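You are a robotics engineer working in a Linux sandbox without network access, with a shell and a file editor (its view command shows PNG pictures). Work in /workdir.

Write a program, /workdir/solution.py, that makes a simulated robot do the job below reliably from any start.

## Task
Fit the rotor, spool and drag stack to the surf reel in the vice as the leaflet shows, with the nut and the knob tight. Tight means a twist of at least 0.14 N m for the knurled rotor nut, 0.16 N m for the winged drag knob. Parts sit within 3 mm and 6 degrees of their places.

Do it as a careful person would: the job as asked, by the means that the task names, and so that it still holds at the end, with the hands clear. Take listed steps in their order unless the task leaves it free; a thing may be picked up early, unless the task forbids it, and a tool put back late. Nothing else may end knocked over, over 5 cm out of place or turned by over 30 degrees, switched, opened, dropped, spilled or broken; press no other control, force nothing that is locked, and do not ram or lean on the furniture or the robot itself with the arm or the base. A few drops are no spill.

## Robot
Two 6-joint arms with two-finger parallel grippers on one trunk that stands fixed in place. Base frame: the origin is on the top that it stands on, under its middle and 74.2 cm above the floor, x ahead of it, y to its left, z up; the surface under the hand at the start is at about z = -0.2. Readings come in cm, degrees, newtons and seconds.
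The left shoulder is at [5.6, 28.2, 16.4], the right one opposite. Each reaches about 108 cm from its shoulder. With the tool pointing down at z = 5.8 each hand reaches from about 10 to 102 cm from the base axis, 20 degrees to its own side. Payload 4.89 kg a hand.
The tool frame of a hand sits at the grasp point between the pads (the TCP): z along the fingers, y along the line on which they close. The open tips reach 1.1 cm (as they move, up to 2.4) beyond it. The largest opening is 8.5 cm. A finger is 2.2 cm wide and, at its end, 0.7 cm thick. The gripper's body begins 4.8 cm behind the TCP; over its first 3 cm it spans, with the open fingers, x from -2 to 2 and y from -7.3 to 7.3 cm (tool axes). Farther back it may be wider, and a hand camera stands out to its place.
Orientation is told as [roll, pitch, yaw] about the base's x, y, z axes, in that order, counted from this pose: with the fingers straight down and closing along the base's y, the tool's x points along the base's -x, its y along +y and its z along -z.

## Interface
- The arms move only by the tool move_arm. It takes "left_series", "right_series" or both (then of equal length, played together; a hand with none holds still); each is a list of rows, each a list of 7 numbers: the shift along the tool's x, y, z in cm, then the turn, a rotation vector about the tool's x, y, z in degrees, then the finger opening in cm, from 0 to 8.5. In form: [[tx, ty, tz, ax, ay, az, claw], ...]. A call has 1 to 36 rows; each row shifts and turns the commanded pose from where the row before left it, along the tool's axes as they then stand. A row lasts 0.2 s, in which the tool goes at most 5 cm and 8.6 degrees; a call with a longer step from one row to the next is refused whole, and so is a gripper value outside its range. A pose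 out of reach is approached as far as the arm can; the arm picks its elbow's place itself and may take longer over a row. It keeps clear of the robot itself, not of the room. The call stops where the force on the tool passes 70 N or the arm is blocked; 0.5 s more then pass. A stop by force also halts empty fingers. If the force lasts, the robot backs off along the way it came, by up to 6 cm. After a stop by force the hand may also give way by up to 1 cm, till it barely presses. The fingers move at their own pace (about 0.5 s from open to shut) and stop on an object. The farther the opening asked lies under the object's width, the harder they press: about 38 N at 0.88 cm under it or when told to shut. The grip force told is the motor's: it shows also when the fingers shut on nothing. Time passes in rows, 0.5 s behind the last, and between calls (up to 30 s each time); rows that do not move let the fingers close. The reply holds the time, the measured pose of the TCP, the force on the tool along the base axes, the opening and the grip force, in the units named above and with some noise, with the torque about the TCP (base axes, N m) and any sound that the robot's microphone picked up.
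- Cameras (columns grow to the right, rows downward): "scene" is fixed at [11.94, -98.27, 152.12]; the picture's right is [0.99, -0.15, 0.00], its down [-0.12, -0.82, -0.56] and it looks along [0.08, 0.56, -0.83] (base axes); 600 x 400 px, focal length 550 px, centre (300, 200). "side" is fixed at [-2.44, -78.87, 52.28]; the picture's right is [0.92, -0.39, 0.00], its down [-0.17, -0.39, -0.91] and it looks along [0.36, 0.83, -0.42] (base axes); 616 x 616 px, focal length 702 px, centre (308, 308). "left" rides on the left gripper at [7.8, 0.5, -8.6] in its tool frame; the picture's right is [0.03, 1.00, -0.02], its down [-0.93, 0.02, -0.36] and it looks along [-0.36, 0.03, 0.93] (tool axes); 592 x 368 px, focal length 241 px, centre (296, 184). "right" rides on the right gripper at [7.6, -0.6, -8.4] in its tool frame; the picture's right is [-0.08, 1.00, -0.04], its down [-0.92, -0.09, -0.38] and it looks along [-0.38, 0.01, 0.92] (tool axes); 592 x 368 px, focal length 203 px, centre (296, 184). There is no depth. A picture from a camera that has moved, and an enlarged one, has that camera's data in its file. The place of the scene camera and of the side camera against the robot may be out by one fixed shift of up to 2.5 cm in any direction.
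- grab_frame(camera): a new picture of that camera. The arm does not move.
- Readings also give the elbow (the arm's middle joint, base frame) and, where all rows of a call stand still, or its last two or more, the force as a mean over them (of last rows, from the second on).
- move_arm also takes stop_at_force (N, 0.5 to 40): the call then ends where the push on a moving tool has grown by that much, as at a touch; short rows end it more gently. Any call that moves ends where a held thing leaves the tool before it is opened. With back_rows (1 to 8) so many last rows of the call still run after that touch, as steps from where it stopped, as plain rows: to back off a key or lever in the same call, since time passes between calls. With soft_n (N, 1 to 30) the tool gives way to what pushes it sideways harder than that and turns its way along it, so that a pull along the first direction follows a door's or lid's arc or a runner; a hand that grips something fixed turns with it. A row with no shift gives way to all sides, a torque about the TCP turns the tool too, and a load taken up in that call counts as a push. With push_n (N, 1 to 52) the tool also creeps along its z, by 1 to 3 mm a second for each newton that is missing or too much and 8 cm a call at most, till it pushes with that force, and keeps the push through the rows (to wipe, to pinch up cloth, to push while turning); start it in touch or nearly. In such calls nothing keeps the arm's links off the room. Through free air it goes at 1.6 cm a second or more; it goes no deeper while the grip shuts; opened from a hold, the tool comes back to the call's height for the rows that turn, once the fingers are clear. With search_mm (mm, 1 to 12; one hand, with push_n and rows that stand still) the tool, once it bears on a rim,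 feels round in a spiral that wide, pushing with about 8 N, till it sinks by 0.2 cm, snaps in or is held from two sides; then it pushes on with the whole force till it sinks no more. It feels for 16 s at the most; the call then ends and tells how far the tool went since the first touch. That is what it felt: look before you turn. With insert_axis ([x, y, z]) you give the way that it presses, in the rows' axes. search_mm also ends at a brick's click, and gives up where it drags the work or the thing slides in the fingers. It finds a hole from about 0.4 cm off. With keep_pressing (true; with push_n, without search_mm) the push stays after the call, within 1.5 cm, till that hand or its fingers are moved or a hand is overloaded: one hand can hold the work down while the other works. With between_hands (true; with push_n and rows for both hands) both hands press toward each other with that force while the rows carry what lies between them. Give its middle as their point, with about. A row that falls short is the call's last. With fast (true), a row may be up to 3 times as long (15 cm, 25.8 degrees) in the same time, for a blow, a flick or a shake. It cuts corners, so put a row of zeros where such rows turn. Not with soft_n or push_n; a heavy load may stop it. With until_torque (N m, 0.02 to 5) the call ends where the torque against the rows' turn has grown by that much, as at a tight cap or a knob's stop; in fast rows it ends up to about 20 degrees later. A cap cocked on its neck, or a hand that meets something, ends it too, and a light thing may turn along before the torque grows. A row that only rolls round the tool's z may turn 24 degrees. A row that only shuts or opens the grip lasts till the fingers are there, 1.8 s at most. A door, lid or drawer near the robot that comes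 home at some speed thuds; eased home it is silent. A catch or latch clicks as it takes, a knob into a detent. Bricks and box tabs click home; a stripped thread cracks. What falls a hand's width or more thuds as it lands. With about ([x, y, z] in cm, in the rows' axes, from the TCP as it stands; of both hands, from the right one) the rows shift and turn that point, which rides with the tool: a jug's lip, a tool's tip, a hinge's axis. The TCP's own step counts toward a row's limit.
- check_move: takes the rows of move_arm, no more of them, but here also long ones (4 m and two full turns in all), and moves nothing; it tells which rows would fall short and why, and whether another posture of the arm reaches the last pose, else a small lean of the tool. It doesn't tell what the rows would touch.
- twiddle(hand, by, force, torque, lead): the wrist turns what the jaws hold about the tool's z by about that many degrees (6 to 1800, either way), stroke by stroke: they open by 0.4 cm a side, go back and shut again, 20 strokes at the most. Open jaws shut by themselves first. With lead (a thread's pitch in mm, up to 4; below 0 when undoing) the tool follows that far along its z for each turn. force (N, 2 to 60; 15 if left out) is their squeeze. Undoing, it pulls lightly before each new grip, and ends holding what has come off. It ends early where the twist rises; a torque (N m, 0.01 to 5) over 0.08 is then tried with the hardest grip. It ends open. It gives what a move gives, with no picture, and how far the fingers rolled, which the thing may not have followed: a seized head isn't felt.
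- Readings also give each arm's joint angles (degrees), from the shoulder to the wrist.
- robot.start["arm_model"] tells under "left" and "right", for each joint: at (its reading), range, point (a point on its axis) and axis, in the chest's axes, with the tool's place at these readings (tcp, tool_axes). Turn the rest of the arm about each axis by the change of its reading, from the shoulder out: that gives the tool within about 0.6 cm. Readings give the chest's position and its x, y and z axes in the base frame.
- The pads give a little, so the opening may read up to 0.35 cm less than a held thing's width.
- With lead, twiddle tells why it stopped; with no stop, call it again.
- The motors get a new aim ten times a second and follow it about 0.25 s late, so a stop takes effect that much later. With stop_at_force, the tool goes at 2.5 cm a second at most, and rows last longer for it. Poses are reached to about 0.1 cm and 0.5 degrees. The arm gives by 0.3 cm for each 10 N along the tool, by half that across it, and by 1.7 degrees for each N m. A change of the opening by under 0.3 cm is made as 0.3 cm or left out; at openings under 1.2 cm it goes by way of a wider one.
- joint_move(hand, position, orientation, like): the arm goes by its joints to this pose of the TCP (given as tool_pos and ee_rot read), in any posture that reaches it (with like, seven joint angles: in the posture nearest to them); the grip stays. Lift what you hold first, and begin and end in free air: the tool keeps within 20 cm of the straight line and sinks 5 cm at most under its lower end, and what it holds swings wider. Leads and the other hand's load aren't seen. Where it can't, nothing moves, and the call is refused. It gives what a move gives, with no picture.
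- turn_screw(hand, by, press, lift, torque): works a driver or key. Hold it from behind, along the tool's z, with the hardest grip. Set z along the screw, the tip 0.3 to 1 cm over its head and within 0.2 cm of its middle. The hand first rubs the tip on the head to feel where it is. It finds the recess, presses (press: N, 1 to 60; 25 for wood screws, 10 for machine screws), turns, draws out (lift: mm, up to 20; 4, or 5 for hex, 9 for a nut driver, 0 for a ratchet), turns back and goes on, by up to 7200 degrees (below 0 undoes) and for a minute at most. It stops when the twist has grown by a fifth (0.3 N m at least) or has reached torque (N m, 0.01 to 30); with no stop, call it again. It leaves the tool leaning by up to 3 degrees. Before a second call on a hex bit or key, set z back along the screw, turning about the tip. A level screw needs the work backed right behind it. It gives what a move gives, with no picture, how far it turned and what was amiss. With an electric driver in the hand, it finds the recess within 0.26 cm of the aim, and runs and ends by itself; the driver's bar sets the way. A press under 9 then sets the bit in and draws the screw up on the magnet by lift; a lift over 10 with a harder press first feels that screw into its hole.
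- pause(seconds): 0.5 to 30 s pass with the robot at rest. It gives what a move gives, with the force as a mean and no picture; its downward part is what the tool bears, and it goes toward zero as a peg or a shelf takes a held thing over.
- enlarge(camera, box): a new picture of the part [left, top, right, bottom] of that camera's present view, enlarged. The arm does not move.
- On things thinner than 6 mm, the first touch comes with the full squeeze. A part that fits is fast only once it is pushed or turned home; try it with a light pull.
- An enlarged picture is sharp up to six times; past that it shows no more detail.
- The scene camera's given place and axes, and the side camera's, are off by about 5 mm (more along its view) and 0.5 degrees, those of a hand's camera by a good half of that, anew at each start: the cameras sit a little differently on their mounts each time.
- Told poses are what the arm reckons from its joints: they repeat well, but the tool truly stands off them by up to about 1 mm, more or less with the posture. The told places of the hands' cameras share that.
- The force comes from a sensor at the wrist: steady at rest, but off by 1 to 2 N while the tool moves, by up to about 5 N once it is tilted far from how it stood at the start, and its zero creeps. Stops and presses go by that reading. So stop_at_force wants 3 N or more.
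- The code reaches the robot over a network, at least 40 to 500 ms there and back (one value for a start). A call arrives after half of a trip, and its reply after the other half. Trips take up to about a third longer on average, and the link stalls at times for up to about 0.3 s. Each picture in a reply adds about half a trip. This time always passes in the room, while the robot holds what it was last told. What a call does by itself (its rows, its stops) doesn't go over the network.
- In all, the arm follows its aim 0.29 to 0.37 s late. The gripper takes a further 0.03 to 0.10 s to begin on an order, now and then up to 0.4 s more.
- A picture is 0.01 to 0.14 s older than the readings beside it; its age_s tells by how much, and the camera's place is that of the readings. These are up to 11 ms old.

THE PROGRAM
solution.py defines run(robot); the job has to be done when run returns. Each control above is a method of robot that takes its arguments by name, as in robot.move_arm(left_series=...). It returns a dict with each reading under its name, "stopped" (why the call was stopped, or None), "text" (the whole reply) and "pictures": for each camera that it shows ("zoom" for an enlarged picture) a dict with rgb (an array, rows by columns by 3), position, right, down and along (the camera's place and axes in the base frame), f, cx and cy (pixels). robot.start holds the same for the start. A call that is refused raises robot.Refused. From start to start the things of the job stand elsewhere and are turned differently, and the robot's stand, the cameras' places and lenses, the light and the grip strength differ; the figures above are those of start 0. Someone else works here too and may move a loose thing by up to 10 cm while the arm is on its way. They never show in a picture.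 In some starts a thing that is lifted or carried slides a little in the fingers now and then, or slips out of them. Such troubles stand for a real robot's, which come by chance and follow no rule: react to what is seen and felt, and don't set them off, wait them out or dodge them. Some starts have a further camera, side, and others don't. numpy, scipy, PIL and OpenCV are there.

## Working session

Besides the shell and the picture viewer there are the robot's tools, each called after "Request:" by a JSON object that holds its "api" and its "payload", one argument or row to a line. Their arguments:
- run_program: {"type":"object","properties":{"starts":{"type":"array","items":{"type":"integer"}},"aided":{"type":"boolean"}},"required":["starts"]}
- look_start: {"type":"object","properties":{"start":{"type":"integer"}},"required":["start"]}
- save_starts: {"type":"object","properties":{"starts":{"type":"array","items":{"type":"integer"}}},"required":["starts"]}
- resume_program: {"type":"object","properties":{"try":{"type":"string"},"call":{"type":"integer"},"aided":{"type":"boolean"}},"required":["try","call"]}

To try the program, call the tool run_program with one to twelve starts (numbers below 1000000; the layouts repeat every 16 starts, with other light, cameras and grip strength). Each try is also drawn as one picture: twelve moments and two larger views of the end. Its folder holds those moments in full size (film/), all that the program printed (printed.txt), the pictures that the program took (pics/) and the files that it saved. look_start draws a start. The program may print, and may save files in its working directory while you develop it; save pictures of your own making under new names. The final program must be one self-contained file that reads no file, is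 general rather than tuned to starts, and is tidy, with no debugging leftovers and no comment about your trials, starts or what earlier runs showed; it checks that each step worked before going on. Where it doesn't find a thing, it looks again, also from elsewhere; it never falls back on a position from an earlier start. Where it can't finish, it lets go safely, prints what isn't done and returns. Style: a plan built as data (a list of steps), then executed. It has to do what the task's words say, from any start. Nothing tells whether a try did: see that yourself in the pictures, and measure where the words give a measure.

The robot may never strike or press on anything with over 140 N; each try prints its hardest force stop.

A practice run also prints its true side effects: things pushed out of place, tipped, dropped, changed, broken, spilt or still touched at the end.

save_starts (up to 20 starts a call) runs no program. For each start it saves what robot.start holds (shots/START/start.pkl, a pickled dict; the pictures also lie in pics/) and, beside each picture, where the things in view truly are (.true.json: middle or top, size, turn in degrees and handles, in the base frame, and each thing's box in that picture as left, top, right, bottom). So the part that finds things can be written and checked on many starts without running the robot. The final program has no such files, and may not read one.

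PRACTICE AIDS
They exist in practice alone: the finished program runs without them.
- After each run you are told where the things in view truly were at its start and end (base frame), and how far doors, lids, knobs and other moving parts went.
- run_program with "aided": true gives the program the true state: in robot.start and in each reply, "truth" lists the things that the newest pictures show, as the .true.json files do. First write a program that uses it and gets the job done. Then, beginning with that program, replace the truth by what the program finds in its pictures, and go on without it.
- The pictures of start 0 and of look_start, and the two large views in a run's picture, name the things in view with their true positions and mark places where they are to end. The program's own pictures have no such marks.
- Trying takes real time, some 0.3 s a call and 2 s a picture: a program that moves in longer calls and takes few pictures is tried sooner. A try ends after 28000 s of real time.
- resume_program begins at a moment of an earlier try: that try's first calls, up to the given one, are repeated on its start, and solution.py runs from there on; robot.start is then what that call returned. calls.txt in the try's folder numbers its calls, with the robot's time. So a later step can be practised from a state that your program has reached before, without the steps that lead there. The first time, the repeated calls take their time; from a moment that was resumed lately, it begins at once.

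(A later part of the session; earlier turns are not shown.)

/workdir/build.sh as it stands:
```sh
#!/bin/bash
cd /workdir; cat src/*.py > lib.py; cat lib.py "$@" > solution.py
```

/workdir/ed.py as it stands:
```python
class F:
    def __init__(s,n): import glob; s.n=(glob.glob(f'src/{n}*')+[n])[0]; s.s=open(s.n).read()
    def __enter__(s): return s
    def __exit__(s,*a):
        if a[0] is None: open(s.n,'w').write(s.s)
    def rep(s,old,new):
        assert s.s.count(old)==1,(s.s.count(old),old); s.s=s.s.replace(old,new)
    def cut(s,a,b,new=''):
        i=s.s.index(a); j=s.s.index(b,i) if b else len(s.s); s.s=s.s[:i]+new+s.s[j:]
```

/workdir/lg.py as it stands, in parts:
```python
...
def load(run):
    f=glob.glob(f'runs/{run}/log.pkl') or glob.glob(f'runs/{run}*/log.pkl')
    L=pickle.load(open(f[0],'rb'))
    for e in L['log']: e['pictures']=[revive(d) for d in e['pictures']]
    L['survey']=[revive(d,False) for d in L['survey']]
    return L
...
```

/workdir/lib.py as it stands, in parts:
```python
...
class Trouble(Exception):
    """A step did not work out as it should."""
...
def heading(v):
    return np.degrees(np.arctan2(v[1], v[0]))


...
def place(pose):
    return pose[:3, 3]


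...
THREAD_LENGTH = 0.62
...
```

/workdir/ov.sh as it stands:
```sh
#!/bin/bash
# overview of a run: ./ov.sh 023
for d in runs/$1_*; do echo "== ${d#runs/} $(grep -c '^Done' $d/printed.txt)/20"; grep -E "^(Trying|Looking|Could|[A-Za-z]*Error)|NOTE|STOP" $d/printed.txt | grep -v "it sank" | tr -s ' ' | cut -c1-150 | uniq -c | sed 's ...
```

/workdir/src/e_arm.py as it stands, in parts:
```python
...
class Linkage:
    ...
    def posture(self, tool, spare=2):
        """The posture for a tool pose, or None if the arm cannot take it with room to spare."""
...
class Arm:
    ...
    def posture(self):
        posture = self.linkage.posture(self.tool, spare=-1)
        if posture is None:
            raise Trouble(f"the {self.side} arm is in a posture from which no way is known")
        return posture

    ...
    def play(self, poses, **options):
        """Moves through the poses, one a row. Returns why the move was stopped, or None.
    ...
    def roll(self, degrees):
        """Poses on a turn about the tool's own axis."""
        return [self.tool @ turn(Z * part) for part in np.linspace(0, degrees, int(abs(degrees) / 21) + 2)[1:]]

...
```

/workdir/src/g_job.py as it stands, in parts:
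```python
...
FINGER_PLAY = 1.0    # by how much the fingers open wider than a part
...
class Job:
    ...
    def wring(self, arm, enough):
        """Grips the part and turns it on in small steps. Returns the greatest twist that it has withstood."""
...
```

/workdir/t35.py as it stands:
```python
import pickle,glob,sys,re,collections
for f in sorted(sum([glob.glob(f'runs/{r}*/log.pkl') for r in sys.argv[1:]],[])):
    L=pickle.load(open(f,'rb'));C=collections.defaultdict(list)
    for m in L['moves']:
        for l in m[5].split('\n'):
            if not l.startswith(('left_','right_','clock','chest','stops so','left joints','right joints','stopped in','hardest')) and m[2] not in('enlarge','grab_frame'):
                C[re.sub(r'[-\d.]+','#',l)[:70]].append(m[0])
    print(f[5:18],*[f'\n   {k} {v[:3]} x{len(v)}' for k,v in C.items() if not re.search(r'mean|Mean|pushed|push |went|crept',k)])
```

```bash
cd /workdir; cp -r src old/src_051; ./ov.sh 051 | grep -v "STOP.*arm was blocked;" | cut -c1-170 | uniq -c | head -70; python t35.py 051 | cut -c1-150; grep -v "STOP.*arm was blocked;" runs/051_start169/printed.txt | awk '/Done: fit the pressure/{p=1} p' | cut -c1-200 | head -24
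```

```text
      1 == 051_start160 20/20
      1 == 051_start165 20/20
      1 == 051_start166 20/20
      1 == 051_start169 17/20
      1  NOTE 533 heard: thud
      1  STOP 533 stopped in row 15 (left hand): the held thing left the tool; the comma [34.79 34.34 22.39]
      1 Looking again: a part slipped out of the fingers.
      1  NOTE 534 heard: thud, thud
      1 Could not fit the winged drag knob: the winged drag knob is nowhere to be seen.
      1 == 051_start171 20/20
      1  STOP 181 stopped in row 6 (right hand): the held thing left the tool; the comma [18.68 18.56 11.82]
      1 Looking again: a part slipped out of the fingers.
      1 == 051_start172 20/20
      1 Looking again: the roller clutch has been moved.
      1  NOTE 103 heard: thud
      1  STOP 103 stopped in row 8 (right hand): the held thing left the tool; the comma [12.82 13.52 14.32]
      1 Looking again: a part slipped out of the fingers.
      1 == 051_start174 20/20
      1 == 051_start3001 20/20
      1 Looking again: the surf reel rotor has been moved.
      2 Trying again: the carbon drag disc does not go over the shaft.
      1 == 051_start4025 20/20
      1 Looking again: the surf reel rotor has been moved.
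      1 Trying again: the pressure plate does not go over the shaft.
      1 == 051_start4073 20/20
      1 == 051_start4121 20/20
      1  NOTE 649 heard: thud
      1  STOP 649 stopped in row 5 (left hand): the held thing left the tool; the comman [79.85 26.74 20.65]
      1 Looking again: a part slipped out of the fingers.
      1 == 051_start9 8/20
      1 Could not tighten the knurled rotor nut: the knurled rotor nut does not get tight.
051_start160/
051_start165/
051_start166/
051_start169/ 
   heard: thud [533] x1 
   heard: thud, thud [534] x1
051_start171/
051_start172/ 
   heard: thud [103] x1
051_start174/
051_start3001
051_start4025
051_start4073
051_start4121 
   heard: thud [649] x1
051_start9/lo
Done: fit the pressure plate.
  [128 c522 t1063] inspect support=0.91 colour=0.89 foot=0.02 stance=0.0 at [12.71 63.   -0.68] tilt 0.4 yaw -176.4 TRUE [12.7, 62.9] -0.6 tilt 0 yaw -177.0
  [129 c522 t1063] grasp cost=0.8 side=left tilt=10.0 swing=None kind=Grip
  [130 c528 t1080] hover support=0.81 at [12.71 63.   -0.68] tilt 0.0 yaw -176.4 TRUE [12.7, 62.9] -0.6 tilt 0 yaw -177.0
  [131 c530 t1085] gripped w=3.8 F=[-0.7 -0.2  0.2] g=40.5
     NOTE 533 heard: thud
     STOP 533 stopped in row 15 (left hand): the held thing left the tool; the comma [34.79 34.34 22.39]
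Looking again: a part slipped out of the fingers.
     NOTE 534 heard: thud, thud
  [132 c536 t1099] pressed excess=-0.48 F=[-0.2  0.3 -0.1]
  [133 c538 t1100] seated support=0.16 colour=0.0 at [34.78 33.95 15.36] tilt 1.6 yaw -172.5 TRUE [-38.0, 96.4] -74.6 tilt 0 yaw -105.0
  [134 c540 t1105] seated support=0.16 colour=0.01 at [34.73 33.92 15.34] tilt 1.0 yaw -172.5 TRUE [-38.0, 96.4] -74.6 tilt 0 yaw -105.0
  [135 c542 t1109] seated support=0.17 colour=0.0 at [34.79 33.95 15.34] tilt 0.3 yaw -172.8 TRUE [-38.0, 96.4] -74.6 tilt 0 yaw -105.0
  [136 c548 t1116] changes n=[[14.6, 13.0, 0.3], [15.6, 32.7, 0.5], [28.5, 19.2, 0.3], [39.2, 38.7, 0.4], [40.2, 49.0, 0.4], [41.3, -2.0, 0.4], [41.9, 55.6, 0.5], [42.0, 60.0, 0.6], [42.2, 6.0, 0.7], 
  [137 c552 t1125] inspect support=0.48 colour=0.15 foot=0.2 stance=0.0 at [ 39.25 -16.89  -0.5 ] tilt 10.6 yaw -78.0 TRUE [-38.0, 96.4] -74.6 tilt 0 yaw -105.0
  [138 c552 t1125] inspect support=0.55 colour=0.41 foot=-0.78 stance=137.0 at [ 39.46 -16.74  -1.49] tilt 9.6 yaw 53.2 TRUE [-38.0, 96.4] -74.6 tilt 0 yaw -105.0
  [139 c552 t1125] inspect support=0.52 colour=0.45 foot=-0.64 stance=180.0 at [ 39.87 -16.4   -1.35] tilt 26.3 yaw 35.0 TRUE [-38.0, 96.4] -74.6 tilt 0 yaw -105.0
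  [140 c556 t1144] inspect support=0.28 colour=0.0 foot=0.26 stance=0.0 at [45.31  7.71 -0.44] tilt 39.7 yaw -106.4 TRUE [-38.0, 96.4] -74.6 tilt 0 yaw -105.0
  [141 c556 t1144] inspect support=0.55 colour=0.91 foot=0.85 stance=137.0 at [44.38  3.81  0.14] tilt 42.5 yaw -15.3 TRUE [-38.0, 96.4] -74.6 tilt 0 yaw -105.0
  [142 c556 t1144] inspect support=0.37 colour=0.62 foot=2.28 stance=180.0 at [41.3   5.79  1.58] tilt 79.5 yaw 55.8 TRUE [-38.0, 96.4] -74.6 tilt 0 yaw -105.0
  [143 c559 t1163] changes n=[[15.6, 32.7, 0.4], [28.0, 19.2, 0.3], [39.0, 42.6, 0.4], [39.3, 8.4, 0.8]]
  [144 c563 t1171] inspect support=0.17 colour=0.0 foot=0.17 stance=0.0 at [41.27  6.39 -0.53] tilt 15.6 yaw 70.4 TRUE [-38.0, 96.4] -74.6 tilt 0 yaw -105.0
  [145 c563 t1171] inspect support=0.41 colour=0.78 foot=0.39 stance=137.0 at [42.35  8.97 -0.31] tilt 22.9 yaw 164.6 TRUE [-38.0, 96.4] -74.6 tilt 0 yaw -105.0
  [146 c563 t1171] inspect support=0.22 colour=0.38 foot=1.49 stance=180.0 at [40.5   6.62  0.79] tilt 51.1 yaw -7.4 TRUE [-38.0, 96.4] -74.6 tilt 0 yaw -105.0
```

```bash
cd /workdir && grep -v "STOP.*arm was blocked;" runs/051_start9/printed.txt | awk '/Done: fit the knurled/{p=1} p' | cut -c1-130 | grep -v twist | head -60;  grep -v "STOP.*arm was blocked;" runs/051_start9/printed.txt | grep twist | sed 's/.*M=\([-0-9.]*\).*/\1/' | tr '\n' ' ' | cut -c1-900
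```

```text
Done: fit the knurled rotor nut.
  [47 c209 t469] stroke stopped=False M=0.04 F=[-2.3 -0.7  0.8] w=2.21 true=[(118.0, 11.8)]
  [48 c216 t484] stroke stopped=False M=0.01 F=[-2.4 -1.5  0.8] w=2.21 true=[(-62.0, 11.8)]
  [49 c223 t499] stroke stopped=False M=-0.02 F=[-1.1 -0.4  0.6] w=2.21 true=[(117.0, 11.7)]
  [50 c230 t514] stroke stopped=False M=-0.01 F=[-1.8 -1.   0.7] w=2.21 true=[(-63.0, 11.7)]
  [51 c237 t529] stroke stopped=False M=0.0 F=[-0.9 -0.5  0.5] w=2.21 true=[(118.0, 11.6)]
  [52 c244 t543] stroke stopped=False M=0.0 F=[-0.3  0.1  0.2] w=2.21 true=[(-62.0, 11.6)]
  [53 c249 t556] stroke stopped=False M=-0.02 F=[-0.6  0.1  1.2] w=2.21 true=[(118.0, 11.5)]
  [54 c256 t570] stroke stopped=False M=0.0 F=[-0.4  0.  -0.1] w=2.21 true=[(-62.0, 11.5)]
  [55 c261 t582] stroke stopped=False M=-0.01 F=[ 0.1 -0.3  0.3] w=2.16 true=[(119.0, 11.4)]
  [56 c268 t598] stroke stopped=False M=-0.01 F=[0.9 0.2 1. ] w=2.16 true=[(-61.0, 11.4)]
  [57 c273 t610] stroke stopped=False M=-0.01 F=[1.5 0.  0.2] w=2.16 true=[(120.0, 11.3)]
  [58 c280 t625] stroke stopped=False M=-0.01 F=[ 1.   0.7 -0.4] w=2.16 true=[(-60.0, 11.3)]
  [59 c287 t638] stroke stopped=True M=-0.19 F=[1.7 0.  0.6] w=2.16 true=[(-90.0, 11.3)]
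  [72 c321 t682] stroke stopped=True M=-0.19 F=[ 0.9 -0.4  0.1] w=2.16 true=[(-99.0, 11.3)]
  [85 c353 t724] stroke stopped=True M=-0.2 F=[ 0.8  0.4 -0.2] w=2.16 true=[(-95.0, 11.3)]
  [98 c385 t767] stroke stopped=True M=-0.2 F=[1.6 2.1 0.7] w=2.16 true=[(-91.0, 11.3)]
  [111 c419 t812] stroke stopped=True M=-0.16 F=[1.9 1.5 0.6] w=2.16 true=[(-87.0, 11.3)]
  [124 c453 t856] stroke stopped=True M=-0.09 F=[ 0.1 -2.1  0.1] w=2.16 true=[(-82.0, 11.3)]
  [137 c487 t901] stroke stopped=True M=-0.15 F=[ 1.2 -0.1 -0.3] w=2.16 true=[(-99.0, 11.3)]
  [150 c521 t947] stroke stopped=True M=-0.22 F=[ 0.4 -1.8  0.4] w=2.21 true=[(-95.0, 11.3)]
  [163 c555 t992] stroke stopped=True M=-0.18 F=[3.  2.1 0.4] w=2.21 true=[(-89.0, 11.3)]
  [176 c589 t1037] stroke stopped=True M=-0.19 F=[3.  0.3 1.1] w=2.16 true=[(-99.0, 11.3)]
  [189 c621 t1078] stroke stopped=True M=-0.21 F=[ 1.7 -0.3  1. ] w=2.16 true=[(-97.0, 11.3)]
  [202 c655 t1123] stroke stopped=True M=-0.19 F=[ 0.5 -0.6  0. ] w=2.16 true=[(-94.0, 11.3)]
  [215 c689 t1169] stroke stopped=True M=-0.16 F=[0.7 1.3 0.4] w=2.16 true=[(-90.0, 11.3)]
  [228 c723 t1214] stroke stopped=True M=-0.11 F=[ 2.1  2.6 -0.1] w=2.16 true=[(-85.0, 11.3)]
  [241 c757 t1258] stroke stopped=True M=-0.08 F=[ 2.1 -0.6  0.3] w=2.16 true=[(-98.0, 11.3)]
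  [254 c791 t1303] stroke stopped=True M=-0.15 F=[ 0.8 -1.3  0.6] w=2.16 true=[(-99.0, 11.3)]
  [267 c825 t1349] stroke stopped=True M=-0.2 F=[-0.1  0.1  0.4] w=2.16 true=[(-94.0, 11.3)]
Could not tighten the knurled rotor nut: the knurled rotor nut does not get tight.
Not done: tighten the knurled rotor nut; fit the click wheel; fit the surf reel spool; fit the carbon drag disc; fit the steel dra
real 1299 s, cpu 36 s
                                                                                                                                  
0.04 0.04 0.06 0.06 0.06 0.05 0.06 0.06 0.04 0.06 -0.0 0.04 0.03 0.06 0.05 0.0 0.04 0.04 0.05 0.06 0.04 0.02 0.05 0.05 0.04 0.05 0.02 0.02 0.0 0.03 0.05 0.03 0.04 0.05 0.03 0.02 0.05 0.03 0.04 0.06 0.02 0.0 0.06 0.04 0.05 0.04 0.06 0.06 0.03 0.02 0.03 0.02 0.03 0.02 0.02 0.01 0.04 -0.01 0.04 0.02 0.03 0.04 0.04 0.05 0.04 0.02 0.06 0.06 0.06 0.04 0.02 0.02 0.05 0.05 0.07 0.05 0.02 0.04 0.08 0.04 0.05 0.05 0.02 0.04 0.04 0.05 0.06 0.06 0.07 0.07 0.06 0.08 0.05 0.01 0.05 0.08 0.03 0.06 0.08 0.06 0.05 0.08 0.08 0.06 0.07 0.06 0.04 0.07 0.05 0.06 0.08 0.04 0.04 0.06 0.06 0.07 0.08 0.04 0.04 0.02 0.05 0.05 0.07 0.05 0.04 0.05 0.07 0.1 0.07 0.08 0.04 0.04 0.02 0.05 0.02 0.03 0.02 0.03 0.05 0.04 0.03 0.06 0.04 0.05 0.04 0.04 0.03 0.04 0.04 0.03 0.08 0.08 0.09 0.09 0.11 0.11 0.03 0.04 0.04 0.04 0.06 0.04 0.04 0.05 0.02 0.03 0.05 0.07 0.06 0.06 0.05 0.06 0.06 0.1 0.04 0.04 0.04 0.06 0.06 0.04 0.04
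```

```bash
cd /workdir && grep -A32 "^  \[59 c287" runs/051_start9/printed.txt | cut -c1-140; python - <<'E'
from off import *
L=load('051_start9')
for m in L['moves'][284:325]:
    if m[2]=='move_arm': print(m[0],m[1][0],m[3],place(m[4]),round(heading(m[4][:3,0]),1),[l[:90] for l in m[5].split('\n') if l.startswith(('stopped',m[1]+'_moment','clock'))])
E
cat t32.py; python t32.py 051 050| cut -c1-250
```

```text
  [59 c287 t638] stroke stopped=True M=-0.19 F=[1.7 0.  0.6] w=2.16 true=[(-90.0, 11.3)]
     STOP 288 stopped in row 2 (right hand): the arm was blocked; the commanded pose [55.21 22.92 14.31]
     STOP 290 stopped in row 2 (right hand): the arm was blocked; the commanded pose [55.23 22.92 14.33]
     STOP 291 stopped in row 1 (right hand): the arm was blocked; the commanded pose [55.22 22.92 14.33]
  [60 c292 t645] twist M=0.04 w=2.16 true=[(-90.0, 11.3)]
     STOP 293 stopped in row 1 (right hand): the arm was blocked; the commanded pose [55.22 22.91 14.33]
  [61 c294 t647] twist M=0.04 w=2.16 true=[(-92.0, 11.3)]
     STOP 295 stopped in row 1 (right hand): the arm was blocked; the commanded pose [55.21 22.91 14.33]
  [62 c296 t650] twist M=0.06 w=2.16 true=[(-94.0, 11.3)]
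     STOP 297 stopped in row 1 (right hand): the arm was blocked; the commanded pose [55.21 22.91 14.33]
  [63 c298 t652] twist M=0.06 w=2.16 true=[(-96.0, 11.3)]
     STOP 299 stopped in row 1 (right hand): the arm was blocked; the commanded pose [55.2  22.9  14.33]
  [64 c300 t655] twist M=0.06 w=2.16 true=[(-99.0, 11.3)]
     STOP 301 stopped in row 1 (right hand): the arm was blocked; the commanded pose [55.2  22.89 14.33]
  [65 c302 t657] twist M=0.05 w=2.16 true=[(-100.0, 11.3)]
     STOP 303 stopped in row 1 (right hand): the arm was blocked; the commanded pose [55.22 22.85 14.33]
  [66 c304 t660] twist M=0.06 w=2.21 true=[(-100.0, 11.3)]
     STOP 305 stopped in row 1 (right hand): the arm was blocked; the commanded pose [55.21 22.84 14.33]
  [67 c306 t662] twist M=0.06 w=2.21 true=[(-100.0, 11.3)]
     STOP 307 stopped in row 1 (right hand): the arm was blocked; the commanded pose [55.2  22.84 14.33]
  [68 c308 t664] twist M=0.04 w=2.21 true=[(-100.0, 11.3)]
     STOP 309 stopped in row 1 (right hand): the arm was blocked; the commanded pose [55.19 22.83 14.33]
  [69 c310 t667] twist M=0.06 w=2.21 true=[(-100.0, 11.3)]
     STOP 311 stopped in row 1 (right hand): the arm was blocked; the commanded pose [55.19 22.82 14.33]
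  [70 c312 t669] twist M=-0.0 w=2.16 true=[(-100.0, 11.3)]
     STOP 313 stopped in row 1 (right hand): the arm was blocked; the commanded pose [55.18 22.81 14.33]
  [71 c314 t672] twist M=0.04 w=2.16 true=[(-100.0, 11.3)]
     STOP 315 stopped in row 2 (right hand): the arm was blocked; the commanded pose [55.17 22.8  14.36]
     STOP 316 stopped in row 2 (right hand): the arm was blocked; the commanded pose [55.17 22.8  14.36]
     STOP 317 stopped in row 2 (right hand): the arm was blocked; the commanded pose [55.19 22.86 14.18]
     STOP 318 stopped in row 2 (right hand): the arm was blocked; the commanded pose [55.19 22.87 14.18]
     STOP 319 stopped in row 2 (right hand): the arm was blocked; the commanded pose [55.19 22.87 14.18]
     STOP 320 stopped in row 2 (right hand): the arm was blocked; the commanded pose [55.21 22.85 14.21]
285 r {} [55.19 22.92 14.23] -45.2 ['clock: 634.8', 'right_moment: [0.03, 0.18, 0.02]', 'stopped in row 2 (right hand): the arm was blocked; the commanded pose is now the measured']
286 r {} [55.2  22.94 14.3 ] -45.2 ['clock: 636.6', 'right_moment: [-0.01, 0.09, 0.03]', 'stopped in row 2 (right hand): the arm was blocked; the commanded pose is now the measured']
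287 r {'until_torque': 0.12, 'push_n': 3} [55.23 22.93 14.29] -73.7 ['clock: 637.8', 'right_moment: [-0.06, 0.07, -0.19]', 'stopped in row 3 (right hand): the torque grew by the amount asked; the commanded pose is ']
288 r {} [55.21 22.92 14.31] -73.1 ['clock: 639.6', 'right_moment: [-0.1, 0.18, 0.02]', 'stopped in row 2 (right hand): the arm was blocked; the commanded pose is now the measured']
290 r {} [55.23 22.92 14.33] -73.1 ['clock: 642.4', 'right_moment: [-0.06, 0.09, 0.0]', 'stopped in row 2 (right hand): the arm was blocked; the commanded pose is now the measured']
291 r {} [55.22 22.92 14.33] -76.3 ['clock: 643.8', 'right_moment: [-0.08, 0.09, 0.06]', 'stopped in row 1 (right hand): the arm was blocked; the commanded pose is now the measured']
293 r {} [55.22 22.91 14.33] -79.4 ['clock: 646.2', 'right_moment: [0.06, -0.05, 0.06]', 'stopped in row 1 (right hand): the arm was blocked; the commanded pose is now the measured']
295 r {} [55.21 22.91 14.33] -82.4 ['clock: 648.7', 'right_moment: [0.07, 0.04, 0.07]', 'stopped in row 1 (right hand): the arm was blocked; the commanded pose is now the measured']
297 r {} [55.21 22.91 14.33] -85.6 ['clock: 651.1', 'right_moment: [0.05, 0.09, 0.07]', 'stopped in row 1 (right hand): the arm was blocked; the commanded pose is now the measured']
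299 r {} [55.2  22.9  14.33] -88.6 ['clock: 653.6', 'right_moment: [0.02, 0.12, 0.07]', 'stopped in row 1 (right hand): the arm was blocked; the commanded pose is now the measured']
301 r {} [55.2  22.89 14.33] -91.5 ['clock: 656.1', 'right_moment: [-0.06, 0.17, 0.06]', 'stopped in row 1 (right hand): the arm was blocked; the commanded pose is now the measured']
303 r {} [55.22 22.85 14.33] -94.6 ['clock: 658.5', 'right_moment: [0.01, 0.07, 0.07]', 'stopped in row 1 (right hand): the arm was blocked; the commanded pose is now the measured']
305 r {} [55.21 22.84 14.33] -97.6 ['clock: 661.0', 'right_moment: [-0.13, 0.07, 0.07]', 'stopped in row 1 (right hand): the arm was blocked; the commanded pose is now the measured']
307 r {} [55.2  22.84 14.33] -100.9 ['clock: 663.4', 'right_moment: [-0.01, 0.05, 0.05]', 'stopped in row 1 (right hand): the arm was blocked; the commanded pose is now the measured']
309 r {} [55.19 22.83 14.33] -104.2 ['clock: 665.8', 'right_moment: [-0.07, 0.07, 0.07]', 'stopped in row 1 (right hand): the arm was blocked; the commanded pose is now the measured']
311 r {} [55.19 22.82 14.33] -107.7 ['clock: 668.3', 'right_moment: [-0.03, 0.04, 0.03]', 'stopped in row 1 (right hand): the arm was blocked; the commanded pose is now the measured']
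313 r {} [55.18 22.81 14.33] -110.7 ['clock: 670.7', 'right_moment: [-0.08, 0.14, 0.06]', 'stopped in row 1 (right hand): the arm was blocked; the commanded pose is now the measured']
315 r {} [55.17 22.8  14.36] -110.8 ['clock: 673.5', 'right_moment: [-0.1, 0.15, 0.02]', 'stopped in row 2 (right hand): the arm was blocked; the commanded pose is now the measured']
316 r {} [55.17 22.8  14.36] -110.8 ['clock: 675.1', 'right_moment: [-0.1, 0.12, 0.02]', 'stopped in row 2 (right hand): the arm was blocked; the commanded pose is now the measured']
317 r {} [55.19 22.86 14.18] -110.8 ['clock: 676.7', 'right_moment: [-0.03, 0.08, 0.03]', 'stopped in row 2 (right hand): the arm was blocked; the commanded pose is now the measured']
318 r {} [55.19 22.87 14.18] -110.8 ['clock: 678.3', 'right_moment: [-0.05, 0.09, 0.03]', 'stopped in row 2 (right hand): the arm was blocked; the commanded pose is now the measured']
319 r {} [55.19 22.87 14.18] -110.8 ['clock: 679.8', 'right_moment: [-0.01, 0.11, 0.03]', 'stopped in row 2 (right hand): the arm was blocked; the commanded pose is now the measured']
320 r {} [55.21 22.85 14.21] -110.8 ['clock: 681.6', 'right_moment: [-0.06, 0.04, 0.03]', 'stopped in row 2 (right hand): the arm was blocked; the commanded pose is now the measured']
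321 r {'until_torque': 0.12, 'push_n': 3} [55.21 22.8  14.19] -112.4 ['clock: 682.5', 'right_moment: [-0.06, 0.02, -0.19]', 'stopped in row 2 (right hand): the torque grew by the amount asked; the commanded pose is ']
322 r {} [55.23 22.88 14.21] -112.4 ['clock: 684.5', 'right_moment: [-0.07, 0.06, 0.02]', 'stopped in row 2 (right hand): the arm was blocked; the commanded pose is now the measured']
324 r {} [55.23 22.87 14.24] -112.4 ['clock: 687.3', 'right_moment: [-0.05, 0.09, 0.01]', 'stopped in row 2 (right hand): the arm was blocked; the commanded pose is now the measured']
325 r {} [55.22 22.86 14.24] -115.5 ['clock: 688.6', 'right_moment: [0.03, 0.1, 0.06]', 'stopped in row 1 (right hand): the arm was blocked; the commanded pose is now the measured']
from off import *
# rotor yaw (vs reel) history, twists
for f in sorted(sum([glob.glob(f'runs/{r}*/log.pkl') for r in sys.argv[1:]],[])):
    L=pickle.load(open(f,'rb'));tip=place(L['reel']);h=heading(L['reel'][:3,0]);out=[]
    for c,t in L['seen']:
        if t['name']=='surf reel rotor' and norm(np.array(t['centre'])-tip+Z*4.4)<1.2:
            y=round(wrap(t['yaw']+90-h))
            if not out or out[-1][1]!=y: out.append((c,y))
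    s='';last=None
    for e in L['log']:
        if e['tag']=='twist': s+=f" {e['values']['M']*100:.0f}"
        elif e['tag']=='stroke': s+='!' if e['values']['stopped'] else '.'
        elif last=='twist': s+=' |'
        last=e['tag']
    print(f.split('/')[1],*[f'{c}:{y}' for c,y in out],s)
050_start3001 199:-1 204:1 425:32 586:42 691:1 1309:-2 1410:-4 1717:-5 1731:-7 2277:-9 2284:-10 ............! 6 5 7 5 5 2 2 6 2 5 5 6! 14 5 4 5 5 4 6 2 2 10 12 6! 6 8 13 2 4 4 -1 3 4 3 0 -0! -1 0 2 2 0 -1 12 6 11 -1 5 3! 3 5 3 5 4 4 3 4 3 16 11 10 2 
050_start3014 137:0 268:-66 296:-67 309:-2 ............! 15 17 18 20 19 21 17 16 18 24 |! 14 18 22 |............! 15 18 23 24 28 |
050_start4025 187:0 411:46 453:0 ............! 7 9 1 16 3 5 4 4 5 -0 16 14 4 2 6 5 5 -2 -6 -2 16 2 6 4 4 17 8 3 6 6 6 6 12 15 8 16 6 8 5 5 15 14 6 5 6 4 5 24 |! 15 15 12 5 6 8 2 3 18 18 16 6 4 6 4 4 18 10 12 2 5 2 3 17 20 4 6 7 6 6 5 16 10 17 4 7 |..
050_start4073 186:0 ............! 8 16 4 6 19 6 8 24 |
051_start160 154:0 ............! 8 13 16 20 20 14 18 20 20 24 |...........! 19 22 27 |
051_start165 162:0 ............! 10 13 15 18 21 22 14 18 22 21 31 |............! 26 28 |
051_start166 135:0 ............! 20 20 29 |............! 19 23 27 |
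051_start169 164:0 ............! 20 21 24 |
051_start171 157:1 ............! 18 19 21 22 21 20 14 12 19 27 |............! 22 27 |
051_start172 189:1 ............! 15 21 22 |............! 20 23 26 |
051_start174 164:0 ............! 12 15 16 20 22 21 23 |............! 16 20 25 28 |
051_start3001 170:-1 175:0 567:13 703:2 704:1 807:31 850:0 954:16 997:1 ............! 1 2 5 4 5 5 4 2 1 -0 9 -2! 5 3 4 5 4 4 6 5 5 5 3 12! 6 4 5 5 12 4 6 8 6 8 6 5! 2 4 6 4 5 4 2 4 2 4 3 8! -1 1 4 6 2 4 6 4 6 1 4 5! 10 8 12 14 0 2 4 2 6 2 2 0! 3 5 5 
051_start4025 176:-1 180:0 396:48 439:1 542:3 585:0 689:13 732:0 ............! 10 14 16 16 16 6 2 6 6 6 4 6 7 2 5 6 6 6 10 12 11 12 -2 3 3 5 16 16 3 4 6 6 5 4 14 11 16 4 5 4 4 16 14 4 4 5 4 2 |! 12 16 16 0 3 4 6 4 3 20 14 14 4 5 6 2 3 18 16 14 16 2 5
051_start4073 159:-1 379:0 ............! 16 11 4 5 4 4 6 11 18 13 11 11 12 16 20 2 16 8 12 3 4 3 6 19 8 10 6 10 -0 16 16 12 12 15 4 4 2 19 12 12 7 12 17 2 2 15 14 15 |............! 11 4 4 6 6 43 |
051_start4121 160:0 381:44 455:0 ............! 3 3 2 3 6 6 4 2 -0 7 11 2! 2 4 16 4 4 3 5 6 6 4 2 21 8 -2 2 5 5 1 3 14 1 3 3 3 2 0 13 12 17 4 3 4 5 1 2 4 8 5 6 6 3 8 13 18 7 7 6 4 |! 8 3 7 4 18 12 16 10 4 4 3 -1 21 11 7 6 4 2 15 19 12 13 -2 6 4 3 2 16
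051_start9 159:0 382:46 516:68 ............! 4 4 6 6 6 5 6 6 4 6 -0 4! 3 6 5 0 4 4 5 6 4 2 5 5! 4 5 2 2 0 3 5 3 4 5 3 2! 5 3 4 6 2 0 6 4 5 4 6 6! 3 2 3 2 3 2 2 1 4 -1 4 2! 3 4 4 5 4 2 6 6 6 4 2 2! 5 5 7 5 2 4 8 4 5 5 2 4! 4 5 6 6 7 7 6 8 5 1 5 8! 3 6
```

```bash
cd /workdir && python - <<'E'
from off import *
import collections,re
for r in ('051_start9','051_start4073'):
    L=load(r)
    C=collections.Counter()
    for m in L['moves']:
        if m[2]=='move_arm':
            s=[l for l in m[5].split('\n') if l.startswith('stopped')]
            C[(m[1],tuple(m[3]),re.sub(r'\d+','#',s[0])[17:70] if s else None)]+=1
    for k,v in C.most_common(): print(v,k)
L=load('051_start9')
for i in (289,290,291): print(L['moves'][i][5],'\n')
L=load('051_start160')
print([m[5] for m in L['moves'] if 'mean' in m[5] and m[2]=='move_arm'][3])
E
```

```text
471 ('right', (), '(right hand): the arm was blocked; the commanded pose')
71 ('left', (), '(left hand): the arm was blocked; the commanded pose ')
17 ('right', ('until_torque', 'push_n'), '(right hand): the torque grew by the amount asked; th')
12 ('left', ('stop_at_force',), '(left hand): the arm was blocked; the commanded pose ')
12 ('right', ('until_torque', 'push_n'), '(right hand): the arm was blocked; the commanded pose')
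9 ('right', ('stop_at_force',), '(right hand): the arm was blocked; the commanded pose')
4 ('right', ('stop_at_force',), '(right hand): the force on the tool changed by as muc')
3 ('left', ('stop_at_force',), '(left hand): the force on the tool changed by as much')
1 ('left', ('stop_at_force',), '(left hand): the arm was blocked (hand on something o')
313 ('right', (), '(right hand): the arm was blocked; the commanded pose')
192 ('left', (), '(left hand): the arm was blocked; the commanded pose ')
32 ('left', ('stop_at_force',), '(left hand): the arm was blocked; the commanded pose ')
24 ('right', ('until_torque', 'push_n'), '(right hand): the arm was blocked; the commanded pose')
18 ('right', ('stop_at_force',), '(right hand): the arm was blocked; the commanded pose')
12 ('left', ('stop_at_force',), '(left hand): the force on the tool changed by as much')
6 ('right', ('stop_at_force',), '(right hand): the force on the tool changed by as muc')
3 ('right', ('stop_at_force',), '(right hand): the arm was blocked (hand on something ')
2 ('right', ('until_torque', 'push_n'), '(right hand): the torque grew by the amount asked; th')
1 ('left', ('stop_at_force',), '(left hand): the arm was blocked (hand on something o')
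clock: 642.4
left_tool_pos: [55.9, 29.28, 93.22]
left_ee_rot: [-1.4, -73.9, 1.3]
left_force: [4.0, -1.4, 1.0]
left_mean force: [3.69, -1.16, 0.83]
left_moment: [0.14, 0.26, 0.19]
left_grip_width: 8.51
left_grasp_force: 0.1
left_joint angles: [-0.2, -6.3, 0.0, 34.6, 108.3, 89.9, -0.1]
left_elbow: [2.0, 41.21, 58.68]
right_tool_pos: [55.23, 22.92, 14.33]
right_ee_rot: [0.1, 0.4, 106.9]
right_force: [2.1, 1.4, 1.0]
right_mean force: [1.61, 1.16, 0.72]
right_moment: [-0.06, 0.09, 0.0]
right_grip_width: 2.21
right_grasp_force: 32.1
right_joint angles: [45.7, 42.6, 0.0, 53.4, 100.4, 94.3, -61.5]
right_elbow: [26.11, -20.99, 47.7]
right joints allow a turn about the tool's z of: [230.0, -110.0]
chest position: [1.79, 0.03, 16.36]
chest axes: [[0.9943, -0.0033, -0.1065], [0.0023, 1.0, -0.0087], [0.1065, 0.0084, 0.9943]]
stops so far: 227
stopped in row 2 (right hand): the arm was blocked; the commanded pose is now the measured one 

clock: 643.8
left_tool_pos: [55.9, 29.28, 93.22]
left_ee_rot: [-1.4, -73.9, 1.3]
left_force: [3.7, -1.4, 0.7]
left_moment: [0.14, 0.22, 0.19]
left_grip_width: 8.51
left_grasp_force: 0.2
left_joint angles: [-0.2, -6.3, 0.0, 34.6, 108.3, 89.9, -0.1]
left_elbow: [2.0, 41.21, 58.68]
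right_tool_pos: [55.22, 22.92, 14.33]
right_ee_rot: [-0.1, 0.3, 103.7]
right_force: [1.1, 1.3, 0.3]
right_moment: [-0.08, 0.09, 0.06]
right_grip_width: 2.16
right_grasp_force: 31.4
right_joint angles: [45.7, 42.5, 0.0, 53.7, 100.8, 94.4, -58.3]
right_elbow: [26.1, -21.11, 47.8]
right joints allow a turn about the tool's z of: [230.0, -110.0]
chest position: [1.79, 0.03, 16.36]
chest axes: [[0.9943, -0.0033, -0.1065], [0.0023, 1.0, -0.0087], [0.1065, 0.0084, 0.9943]]
stops so far: 228
stopped in row 1 (right hand): the arm was blocked; the commanded pose is now the measured one 

clock: 644.9
left_tool_pos: [55.9, 29.28, 93.22]
left_ee_rot: [-1.4, -73.9, 1.3]
left_force: [3.9, -1.5, 0.9]
left_mean force: [3.65, -1.16, 0.82]
left_moment: [0.15, 0.25, 0.21]
left_grip_width: 8.51
left_grasp_force: 0.1
left_joint angles: [-0.2, -6.3, 0.0, 34.6, 108.3, 89.9, -0.1]
left_elbow: [2.0, 41.21, 58.68]
right_tool_pos: [55.22, 22.92, 14.33]
right_ee_rot: [-0.1, 0.3, 103.7]
right_force: [1.3, 1.1, 0.4]
right_mean force: [1.1, 1.32, 0.26]
right_moment: [-0.04, 0.13, 0.05]
right_grip_width: 2.16
right_grasp_force: 32.1
right_joint angles: [45.7, 42.5, 0.0, 53.7, 100.8, 94.4, -58.3]
right_elbow: [26.1, -21.11, 47.8]
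chest position: [1.79, 0.03, 16.36]
chest axes: [[0.9943, -0.0033, -0.1065], [0.0023, 1.0, -0.0087], [0.1065, 0.0084, 0.9943]]
stops so far: 228 

clock: 184.9
left_tool_pos: [45.62, 28.53, 98.98]
left_ee_rot: [0.1, -79.7, 0.0]
left_force: [-1.7, -1.4, 0.5]
left_mean force: [-1.84, -1.56, 0.5]
left_moment: [-0.18, -0.1, -0.01]
left_grip_width: 8.51
left_grasp_force: 0.1
left_joint angles: [0.4, -5.5, 0.0, 33.1, 107.3, 90.5, 0.1]
left_elbow: [1.9, 41.31, 58.68]
right_tool_pos: [28.49, -1.04, 14.41]
right_ee_rot: [0.1, 30.5, -112.8]
right_force: [-1.4, 0.3, -1.3]
right_mean force: [-1.37, 0.4, -1.35]
right_moment: [0.06, -0.14, -0.12]
right_grip_width: 3.85
right_grasp_force: 0.1
right_joint angles: [36.4, -6.3, 0.0, 141.7, 162.3, 75.0, 152.8]
right_elbow: [1.89, -44.19, 58.7]
right joints allow a turn about the tool's z of: [20.0, -320.0]
chest position: [-0.0, -0.01, 16.41]
chest axes: [[1.0, 0.0, 0.0], [0.0, 1.0, 0.0], [0.0, 0.0, 1.0]]
```

```bash
cd /workdir && cat > t60.py <<'E'
from off import *
for f in sorted(sum([glob.glob(f'runs/{r}*/log.pkl') for r in sys.argv[1:]],[])):
    L=pickle.load(open(f,'rb'));s='';last=None;on=False
    if not any(e['tag']=='turned' for e in L['log']): continue
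    for e in L['log']:
        v=e['values']
        if e['part']=='click wheel': break
        if e['tag']=='twist' and v['true']: y=v['true'][0][0]
        if last=='twist' and e['tag']!='twist' and L['seen']: s+=f' w{y:.0f}'
        if e['tag']=='stroke' and v['stopped'] and v['true']: s+=f" !{v['true'][0][0]:.0f}"
        if e['tag']=='aligned': s+=f" [A{v['error']:.0f}]"
        if e['tag']=='turned': s+=f" T(M{v['M'][2]})"
        last=e['tag']
    print(f.split('/')[1],s)
    out=[]
    for c,t in L['seen']:
        if 'nut' in t['name'] and t['centre'][2]>10 and L['moves'][c-1][2]=='enlarge': out.append((c,int(t['yaw'])))
    print('    ',[o for i,o in enumerate(out) if i==0 or o[1]!=out[i-1][1] or o[0]-out[i-1][0]>25][:14])
E
python t60.py 034 035 040 050 051
```

```text
034_start100  [A-1] !89 w86 [A101] T(M-0.03) [A53] T(M0.04) [A-0] !97 w80 [A1]
     [(179, 81), (298, 86), (351, 80)]
035_start106  [A-0] !105 w98 [A176] T(M0.0) [A-1] !107 w98 [A0]
     [(211, 93), (328, 98), (369, 98)]
035_start128  [A-0] !-106 w-108 [A-74] T(M0.05) [A0] !-107 w-113 [A0]
     [(210, -101), (325, -108), (365, -113)]
035_start129  [A1] !-61 w-68 [A6] T(M-0.03) [A0] !-61 w-66 [A-0]
     [(189, -72), (310, -68), (348, -66)]
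035_start141  [A0] !-36 w-39 [A-158] T(M0.09) [A-1] !-28 w-40 [A-1]
     [(211, -41), (326, -39), (364, -40)]
040_start146  [A0] !-150 w-168 [A33] T(M-0.05) [A2] !-162 w-166 [A2]
     [(197, -172), (330, -168), (364, -166)]
040_start147  [A-0] !-51 w-59 [A-105] T(M0.09) [A1] !-65 w-67 [A1]
     [(184, -67), (310, -59), (344, -67)]
040_start148  [A-1] !-113 w-122 [A-26] T(M-0.06) [A-1] !-122 w-123 [A-0]
     [(184, -125), (303, -122), (335, -123)]
040_start155  [A1] !-13 w-26 [A-112] T(M0.11) [A-1] !-14 w-30 [A-0]
     [(205, -28), (326, -26), (369, -30)]
040_start159  [A-2] !-138 w-144 [A-4] T(M-0.03) [A0] !-147 w-149 [A-0]
     [(184, -150), (303, -144), (332, -149)]
050_start3001  [A1] !-106 w-115 !-102 w-115 !-99 w-112 !-113 w-115 !-106 w-115 [A42] T(M-0.03) [A0] !-100 w-115 [A2]
     [(231, -113), (685, -115), (829, -115)]
050_start3014  [A-0] !162 w147 [A-67] T(M-0.01) [A-2] !158 w153 [A-2]
     [(166, 146), (299, 147), (335, 153)]
050_start4025  [A0] !22 w4 [A46] T(M-0.02) [A0] !13 w4 [A0]
     [(219, 3), (447, 4), (563, 4)]
051_start3001  [A1] !9 w-1 !15 w-1 !3 w-1 !11 w-1 !12 w-1 !17 w-1 !3 w-1 !9 w-1 [A12] T(M-0.03) [A1] !16 w-1 [A31] T(M-0.01) [A-1] !13 w-1 [A16] T(M-0.07) [A1] !12 w-1 [A1]
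     [(202, -1), (697, -1), (844, -1), (991, -1), (1107, -1)]
051_start4025  [A-0] !17 w0 [A48] T(M-0.01) [A1] !12 w0 [A3] T(M-0.02) [A0] !10 w0 [A13] T(M-0.04) [A0] !7 w0 !0 w0 !5 w0 [A1]
     [(205, 0), (433, 0), (579, 0), (726, 0), (906, 0)]
051_start4121  [A-1] !-87 w-97 !-86 w-97 [A44] T(M-0.01) [A2] !-97 w-97 [A1]
     [(192, -97), (449, -97), (596, -97)]
```

```bash
cd /workdir && grep -v "STOP" runs/051_start3001/printed.txt | grep -B17 -A14 "does not go over" | grep -v -E "inspect|changes" | cut -c1-175 | head -62
```

```text
Done: fit the steel drag disc.
  [396 c1227 t2348] grasp cost=2.23 side=right tilt=40.0 swing=None kind=Grip
  [397 c1233 t2370] hover support=0.98 at [26.72 31.68  1.43] tilt 0.0 yaw 0.5 TRUE [26.8, 31.5] 1.4 tilt 0 yaw -9.0
  [398 c1235 t2375] gripped w=3.28 F=[-2.9  0.3  1.6] g=34.9
  [399 c1240 t2386] held support=0.91 colour=0.99 d=[ 0.   -0.02 -0.1 ] r=[ 0.64 -1.91  0.76] at [55.29 22.92 17.52] tilt 2.1 yaw -22.3 TRUE [55.3, 22.8] 17.4 tilt 0 yaw -30.0
  [400 c1244 t2394] down hit=True foot=-0.18 F=[-2.3 -1.8  3. ]
  [401 c1245 t2409] searched foot=-0.2 F=[-4.6 -1.6  2.9] text=stopped in row 2 (right hand): it sank and bears again, or is held from two sides; the commanded pose is now the
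  [402 c1247 t2411] held support=0.89 colour=0.99 d=[ 0.05  0.03 -0.06] r=[ 0.07 -0.39 -0.42] at [55.2  23.02 17.49] tilt 0.6 yaw -21.6 TRUE [55.2, 22.9] 17.3 tilt 2 yaw -30.0
  [403 c1251 t2419] down hit=True foot=-0.1 F=[-2.7 -1.8  2. ]
  [404 c1252 t2437] searched foot=-0.11 F=[-4.4 -0.6  3. ] text=stopped in row 2 (right hand): the arm was blocked; the commanded pose is now the measured one
  [405 c1254 t2439] held support=0.78 colour=0.99 d=[-0.01 -0.01 -0.01] r=[0.02 0.16 0.1 ] at [55.22 22.99 17.43] tilt 0.5 yaw -22.2 TRUE [55.2, 22.9] 17.2 tilt 2 yaw -31.0
  [406 c1258 t2447] down hit=True foot=-0.12 F=[-2.4 -1.7  2.8]
  [407 c1259 t2465] searched foot=-0.12 F=[-4.2 -0.2  3.2] text=stopped in row 2 (right hand): the arm was blocked; the commanded pose is now the measured one
  [408 c1261 t2467] held support=0.94 colour=0.99 d=[-0.   -0.01  0.01] r=[0.07 0.23 0.27] at [55.16 23.02 17.39] tilt 0.2 yaw -22.1 TRUE [55.2, 22.9] 17.2 tilt 2 yaw -31.0
  [409 c1265 t2475] down hit=True foot=-0.13 F=[-2.9 -1.9  2.6]
  [410 c1266 t2493] searched foot=-0.1 F=[-3.1 -1.4  2.5] text=stopped in row 2 (right hand): the arm was blocked; the commanded pose is now the measured one
Trying again: the carbon drag disc does not go over the shaft.
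  [412 c1280 t2537] grasp cost=0.48 side=left tilt=20.0 swing=None kind=Grip
  [413 c1285 t2550] hover support=0.89 at [39.71 28.27  1.43] tilt 0.0 yaw 0.6 TRUE [39.7, 28.3] 1.4 tilt 0 yaw -4.0
  [414 c1287 t2555] gripped w=3.25 F=[1.3 1.2 0.6] g=35.0
  [415 c1292 t2566] held support=0.88 colour=0.99 d=[ 0.   -0.07 -0.03] r=[ 1.22 -1.55  1.4 ] at [55.25 22.81 17.41] tilt 2.0 yaw -8.2 TRUE [55.3, 22.8] 17.4 tilt 2 yaw -11.0
  [416 c1296 t2574] down hit=True foot=-0.23 F=[ 0.3  0.7 -0.2]
  [417 c1299 t2578] seated support=0.87 colour=0.96 at [55.22 22.91 14.12] tilt 0.5 yaw -7.3 TRUE [55.2, 22.9] 14.1 tilt 0 yaw -10.0
Done: fit the carbon drag disc.
  [419 c1303 t2586] grasp cost=1.91 side=left tilt=30.0 swing=None kind=Grip
  [420 c1309 t2604] hover support=0.93 at [34.92 36.68  1.43] tilt 0.0 yaw -6.0 TRUE [34.9, 36.7] 1.4 tilt 0 yaw -179.0
  [421 c1311 t2609] gripped w=3.28 F=[0.2 0.9 0.8] g=34.3
  [422 c1316 t2619] held support=0.87 colour=0.99 d=[-0.02  0.06 -0.01] r=[-0.55 -0.22 -1.34] at [55.28 22.88 17.47] tilt 1.2 yaw -51.4 TRUE [55.3, 22.9] 17.4 tilt 0 yaw 135.0
  [423 c1320 t2627] down hit=True foot=-0.26 F=[-0.8  2.5  0.4]
--
Done: fit the bronze drag disc.
  [426 c1330 t2653] grasp cost=2.23 side=right tilt=40.0 swing=None kind=Grip
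  [427 c1336 t2676] hover support=0.98 at [26.75 31.75  1.43] tilt 0.0 yaw 1.0 TRUE [26.8, 31.6] 1.4 tilt 0 yaw -8.0
  [428 c1338 t2681] gripped w=3.28 F=[-2.6 -0.5  0.7] g=34.5
  [429 c1343 t2693] held support=0.83 colour=0.99 d=[ 0.03  0.02 -0.13] r=[ 0.48 -2.25  0.  ] at [55.24 22.92 17.55] tilt 2.2 yaw -66.9 TRUE [55.3, 22.8] 17.4 tilt 0 yaw -76.0
  [430 c1347 t2701] down hit=True foot=-0.12 F=[-2.7 -3.4  1.4]
  [431 c1348 t2712] searched foot=-0.12 F=[-3.1 -3.5  2.4] text=stopped in row 2 (right hand): it sank and bears again, or is held from two sides; the commanded pose is now th
  [432 c1350 t2714] held support=0.79 colour=0.99 d=[ 0.04 -0.02 -0.04] r=[ 0.4  -0.23  0.72] at [55.24 23.01 17.44] tilt 0.9 yaw -67.6 TRUE [55.3, 22.9] 17.2 tilt 2 yaw -77.0
  [433 c1354 t2722] down hit=True foot=-0.05 F=[-2.8 -2.9  2.7]
  [434 c1355 t2740] searched foot=-0.05 F=[-2.7 -2.7  3.7] text=stopped in row 2 (right hand): the arm was blocked; the commanded pose is now the measured one
  [435 c1357 t2742] held support=0.97 colour=0.99 d=[ 0.   -0.02 -0.03] r=[ 0.03 -0.43  0.4 ] at [55.2  22.95 17.38] tilt 0.4 yaw -67.6 TRUE [55.3, 22.9] 17.1 tilt 3 yaw -77.0
  [436 c1361 t2750] down hit=True foot=-0.02 F=[-2.3 -2.8  3. ]
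  [437 c1362 t2763] searched foot=0.0 F=[-2.8 -3.1  3.1] text=stopped in row 2 (right hand): it sank and bears again, or is held from two sides; the commanded pose is now the 
  [438 c1364 t2765] held support=0.94 colour=0.99 d=[0.01 0.02 0.02] r=[-0.18  0.47 -0.54] at [55.27 23.07 17.37] tilt 0.7 yaw -66.9 TRUE [55.3, 23.0] 17.0 tilt 3 yaw -76.0
  [439 c1368 t2773] down hit=True foot=-0.05 F=[-2.7 -2.3  3.1]
  [440 c1369 t2779] searched foot=-0.04 F=[-2.3 -1.9  3.2] text=stopped in row 2 (right hand): it sank and bears again, or is held from two sides; the commanded pose is now th
Trying again: the carbon drag disc does not go over the shaft.
  [443 c1387 t2837] grasp cost=2.18 side=left tilt=40.0 swing=None kind=Grip
  [444 c1393 t2854] hover support=0.92 at [26.78 31.62  1.39] tilt 0.0 yaw -0.5 TRUE [26.8, 31.6] 1.4 tilt 0 yaw -8.0
  [445 c1395 t2860] gripped w=3.28 F=[-0.2 -0.1  2.2] g=35.0
  [446 c1400 t2870] held support=0.97 colour=0.99 d=[ 0.08  0.02 -0.02] r=[-0.71  0.27 -0.74] at [55.23 22.85 17.48] tilt 1.2 yaw -7.1 TRUE [55.2, 22.9] 17.4 tilt 0 yaw -15.0
  [447 c1404 t2878] down hit=True foot=-0.31 F=[ 0.6 -0.4  0.5]
  [448 c1407 t2883] seated support=0.91 colour=0.99 at [55.22 22.89 14.46] tilt 0.1 yaw -7.3 TRUE [55.2, 22.9] 14.4 tilt 0 yaw -12.0
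Done: fit the carbon drag disc.
  [450 c1411 t2890] grasp cost=2.13 side=left tilt=40.0 swing=None kind=Grip
  [451 c1417 t2909] hover support=1.0 at [28.42 38.34  1.34] tilt 0.0 yaw 20.1 TRUE [28.5, 38.4] 1.4 tilt 0 yaw 168.0
  [452 c1419 t2914] gripped w=3.28 F=[1.3 1.9 0.6] g=35.1
  [453 c1424 t2925] held support=0.99 colour=0.99 d=[ 0.01 -0.07 -0.06] r=[-0.27 -0.95  0.84] at [55.21 22.8  17.5 ] tilt 0.9 yaw 22.0 TRUE [55.2, 22.8] 17.5 tilt 0 yaw 170.0
```

```bash
cd /workdir && python - <<'E'
from ed import F
with F('g') as f:
    f.rep('''        """Screws a part down from this height in half turns, then wrings it until it bears well over the twist asked for."""
        part, grip = step.part, step.part.grips[0]
        apart, twists = 2 * part.radius + FINGER_PLAY, []
''','''        """Screws a part down from this height in half turns, then wrings it until it bears well over the twist asked for.

        Where the readings at rest do not show that twist, a further stroke has to be stopped by it.
        """
        part, grip = step.part, step.part.grips[0]
        apart, twists, resisted = 2 * part.radius + FINGER_PLAY, [], False
''')
    f.rep('''                stroke = 90 - arm.posture[5]
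                resisted = arm.play(arm.roll(stroke), until_torque=0.12, push_n=3)
''','''                stroke, limit = 90 - arm.posture[5], 1.16 * step.twist if resisted else 0.12
                resisted = "torque" in (arm.play(arm.roll(stroke), until_torque=limit, push_n=3) or "")
''')
    f.rep('twist = self.wring(arm, 1.6 * step.twist)','twist = max(self.wring(arm, 1.6 * step.twist), limit)')
    f.rep('''        for height in (step.seat + THREAD_LENGTH, step.seat, step.seat, step.seat):''','''        for height in (step.seat + THREAD_LENGTH, step.seat):''')
    f.rep('''        raise Trouble(f"the {step.part.name} keeps turning the {step.over.part.name}")
''','')
E
./build.sh x_trace.py; grep -n "def screw_down" -A52 src/g_job.py
```

```text
615:    def screw_down(self, arm, step, height):
616-        """Screws a part down from this height in half turns, then wrings it until it bears well over the twist asked for.
617-
618-        Where the readings at rest do not show that twist, a further stroke has to be stopped by it.
619-        """
620-        part, grip = step.part, step.part.grips[0]
621-        apart, twists, resisted = 2 * part.radius + FINGER_PLAY, [], False
622-        tools = [self.on_shaft(arm, height, self.yaws[part]) @ grip.tool(yaw, 0, 0) for yaw in grip.yaws]
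623-        tool = min((tool for tool in tools if arm.linkage.posture(tool) is not None),
624-                   key=lambda tool: abs(arm.linkage.posture(tool)[5] + 50))
625-        self.pilot.travel(arm, self.pilot.standoff(arm, tool, Z, 3), apart)
626-        if arm.feel(tool, TOUCH, 0.5):
627-            raise Trouble(f"the fingers do not get round the {part.name}")
628-        for _ in range(30):
629-            arm.settle(tool)
630-            if not twists:
631-                arm.grip(0)
632-                stroke, limit = 90 - arm.posture[5], 1.16 * step.twist if resisted else 0.12
633-                resisted = "torque" in (arm.play(arm.roll(stroke), until_torque=limit, push_n=3) or "")
634-                self.trace("stroke", part, None, [], stopped=bool(resisted), M=arm.moment[2], F=arm.force, w=arm.opening)
635-                arm.grip(apart)
636-                height = max(height - THREAD_PITCH * stroke / 360, step.seat)
637-            if twists or resisted:
638-                twist = max(self.wring(arm, 1.6 * step.twist), limit)
639-                arm.grip(apart)
640-                if twist > step.twist:
641-                    twists.append(twist)
642-                if twist >= 1.6 * step.twist or sum(twist > 1.15 * step.twist for twist in twists) == 3:
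643-                    break
644-            arm.follow(arm.roll(-180 if arm.posture[5] > 30 else 0))
645-            tool = self.on_shaft(arm, height) @ grip.tool(heading(-(inverse(self.tips[arm]) @ arm.tool)[:3, 0]), 0, 0)
646-        else:
647-            raise Trouble(f"the {part.name} does not get tight")
648-        self.yaws[part] = heading(-(inverse(self.tips[arm]) @ arm.tool)[:3, 0])
649-        self.rise(arm)
650-        excess = self.press(arm, step, TOUCH)
651-        if excess > 0.25:
652-            raise Trouble(f"the {part.name} is fast {excess:.1f} cm above its seat")
653-
654-    def tighten(self, step):
655-        """Tightens a part. If it has dragged along the one under it, that is set right and the twist is tried again."""
656-        for height in (step.seat + THREAD_LENGTH, step.seat):
657-            self.screw_down(self.pilot.arm, step, height)
658-            if step.over is None or not self.align(self.pilot.arm, step.over):
659-                return
660-
661-    # -------- leaving
662-
663-    def let_go(self):
664-        """Frees the working hand wherever it is. What it holds is first lowered until it rests on something."""
665-        arm = self.pilot.arm
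666-        if arm.load:
667-            arm.feel(shift(Z * (self.bench.height - arm.tool[2, 3])) @ arm.tool, TOUCH, 0.45)
```

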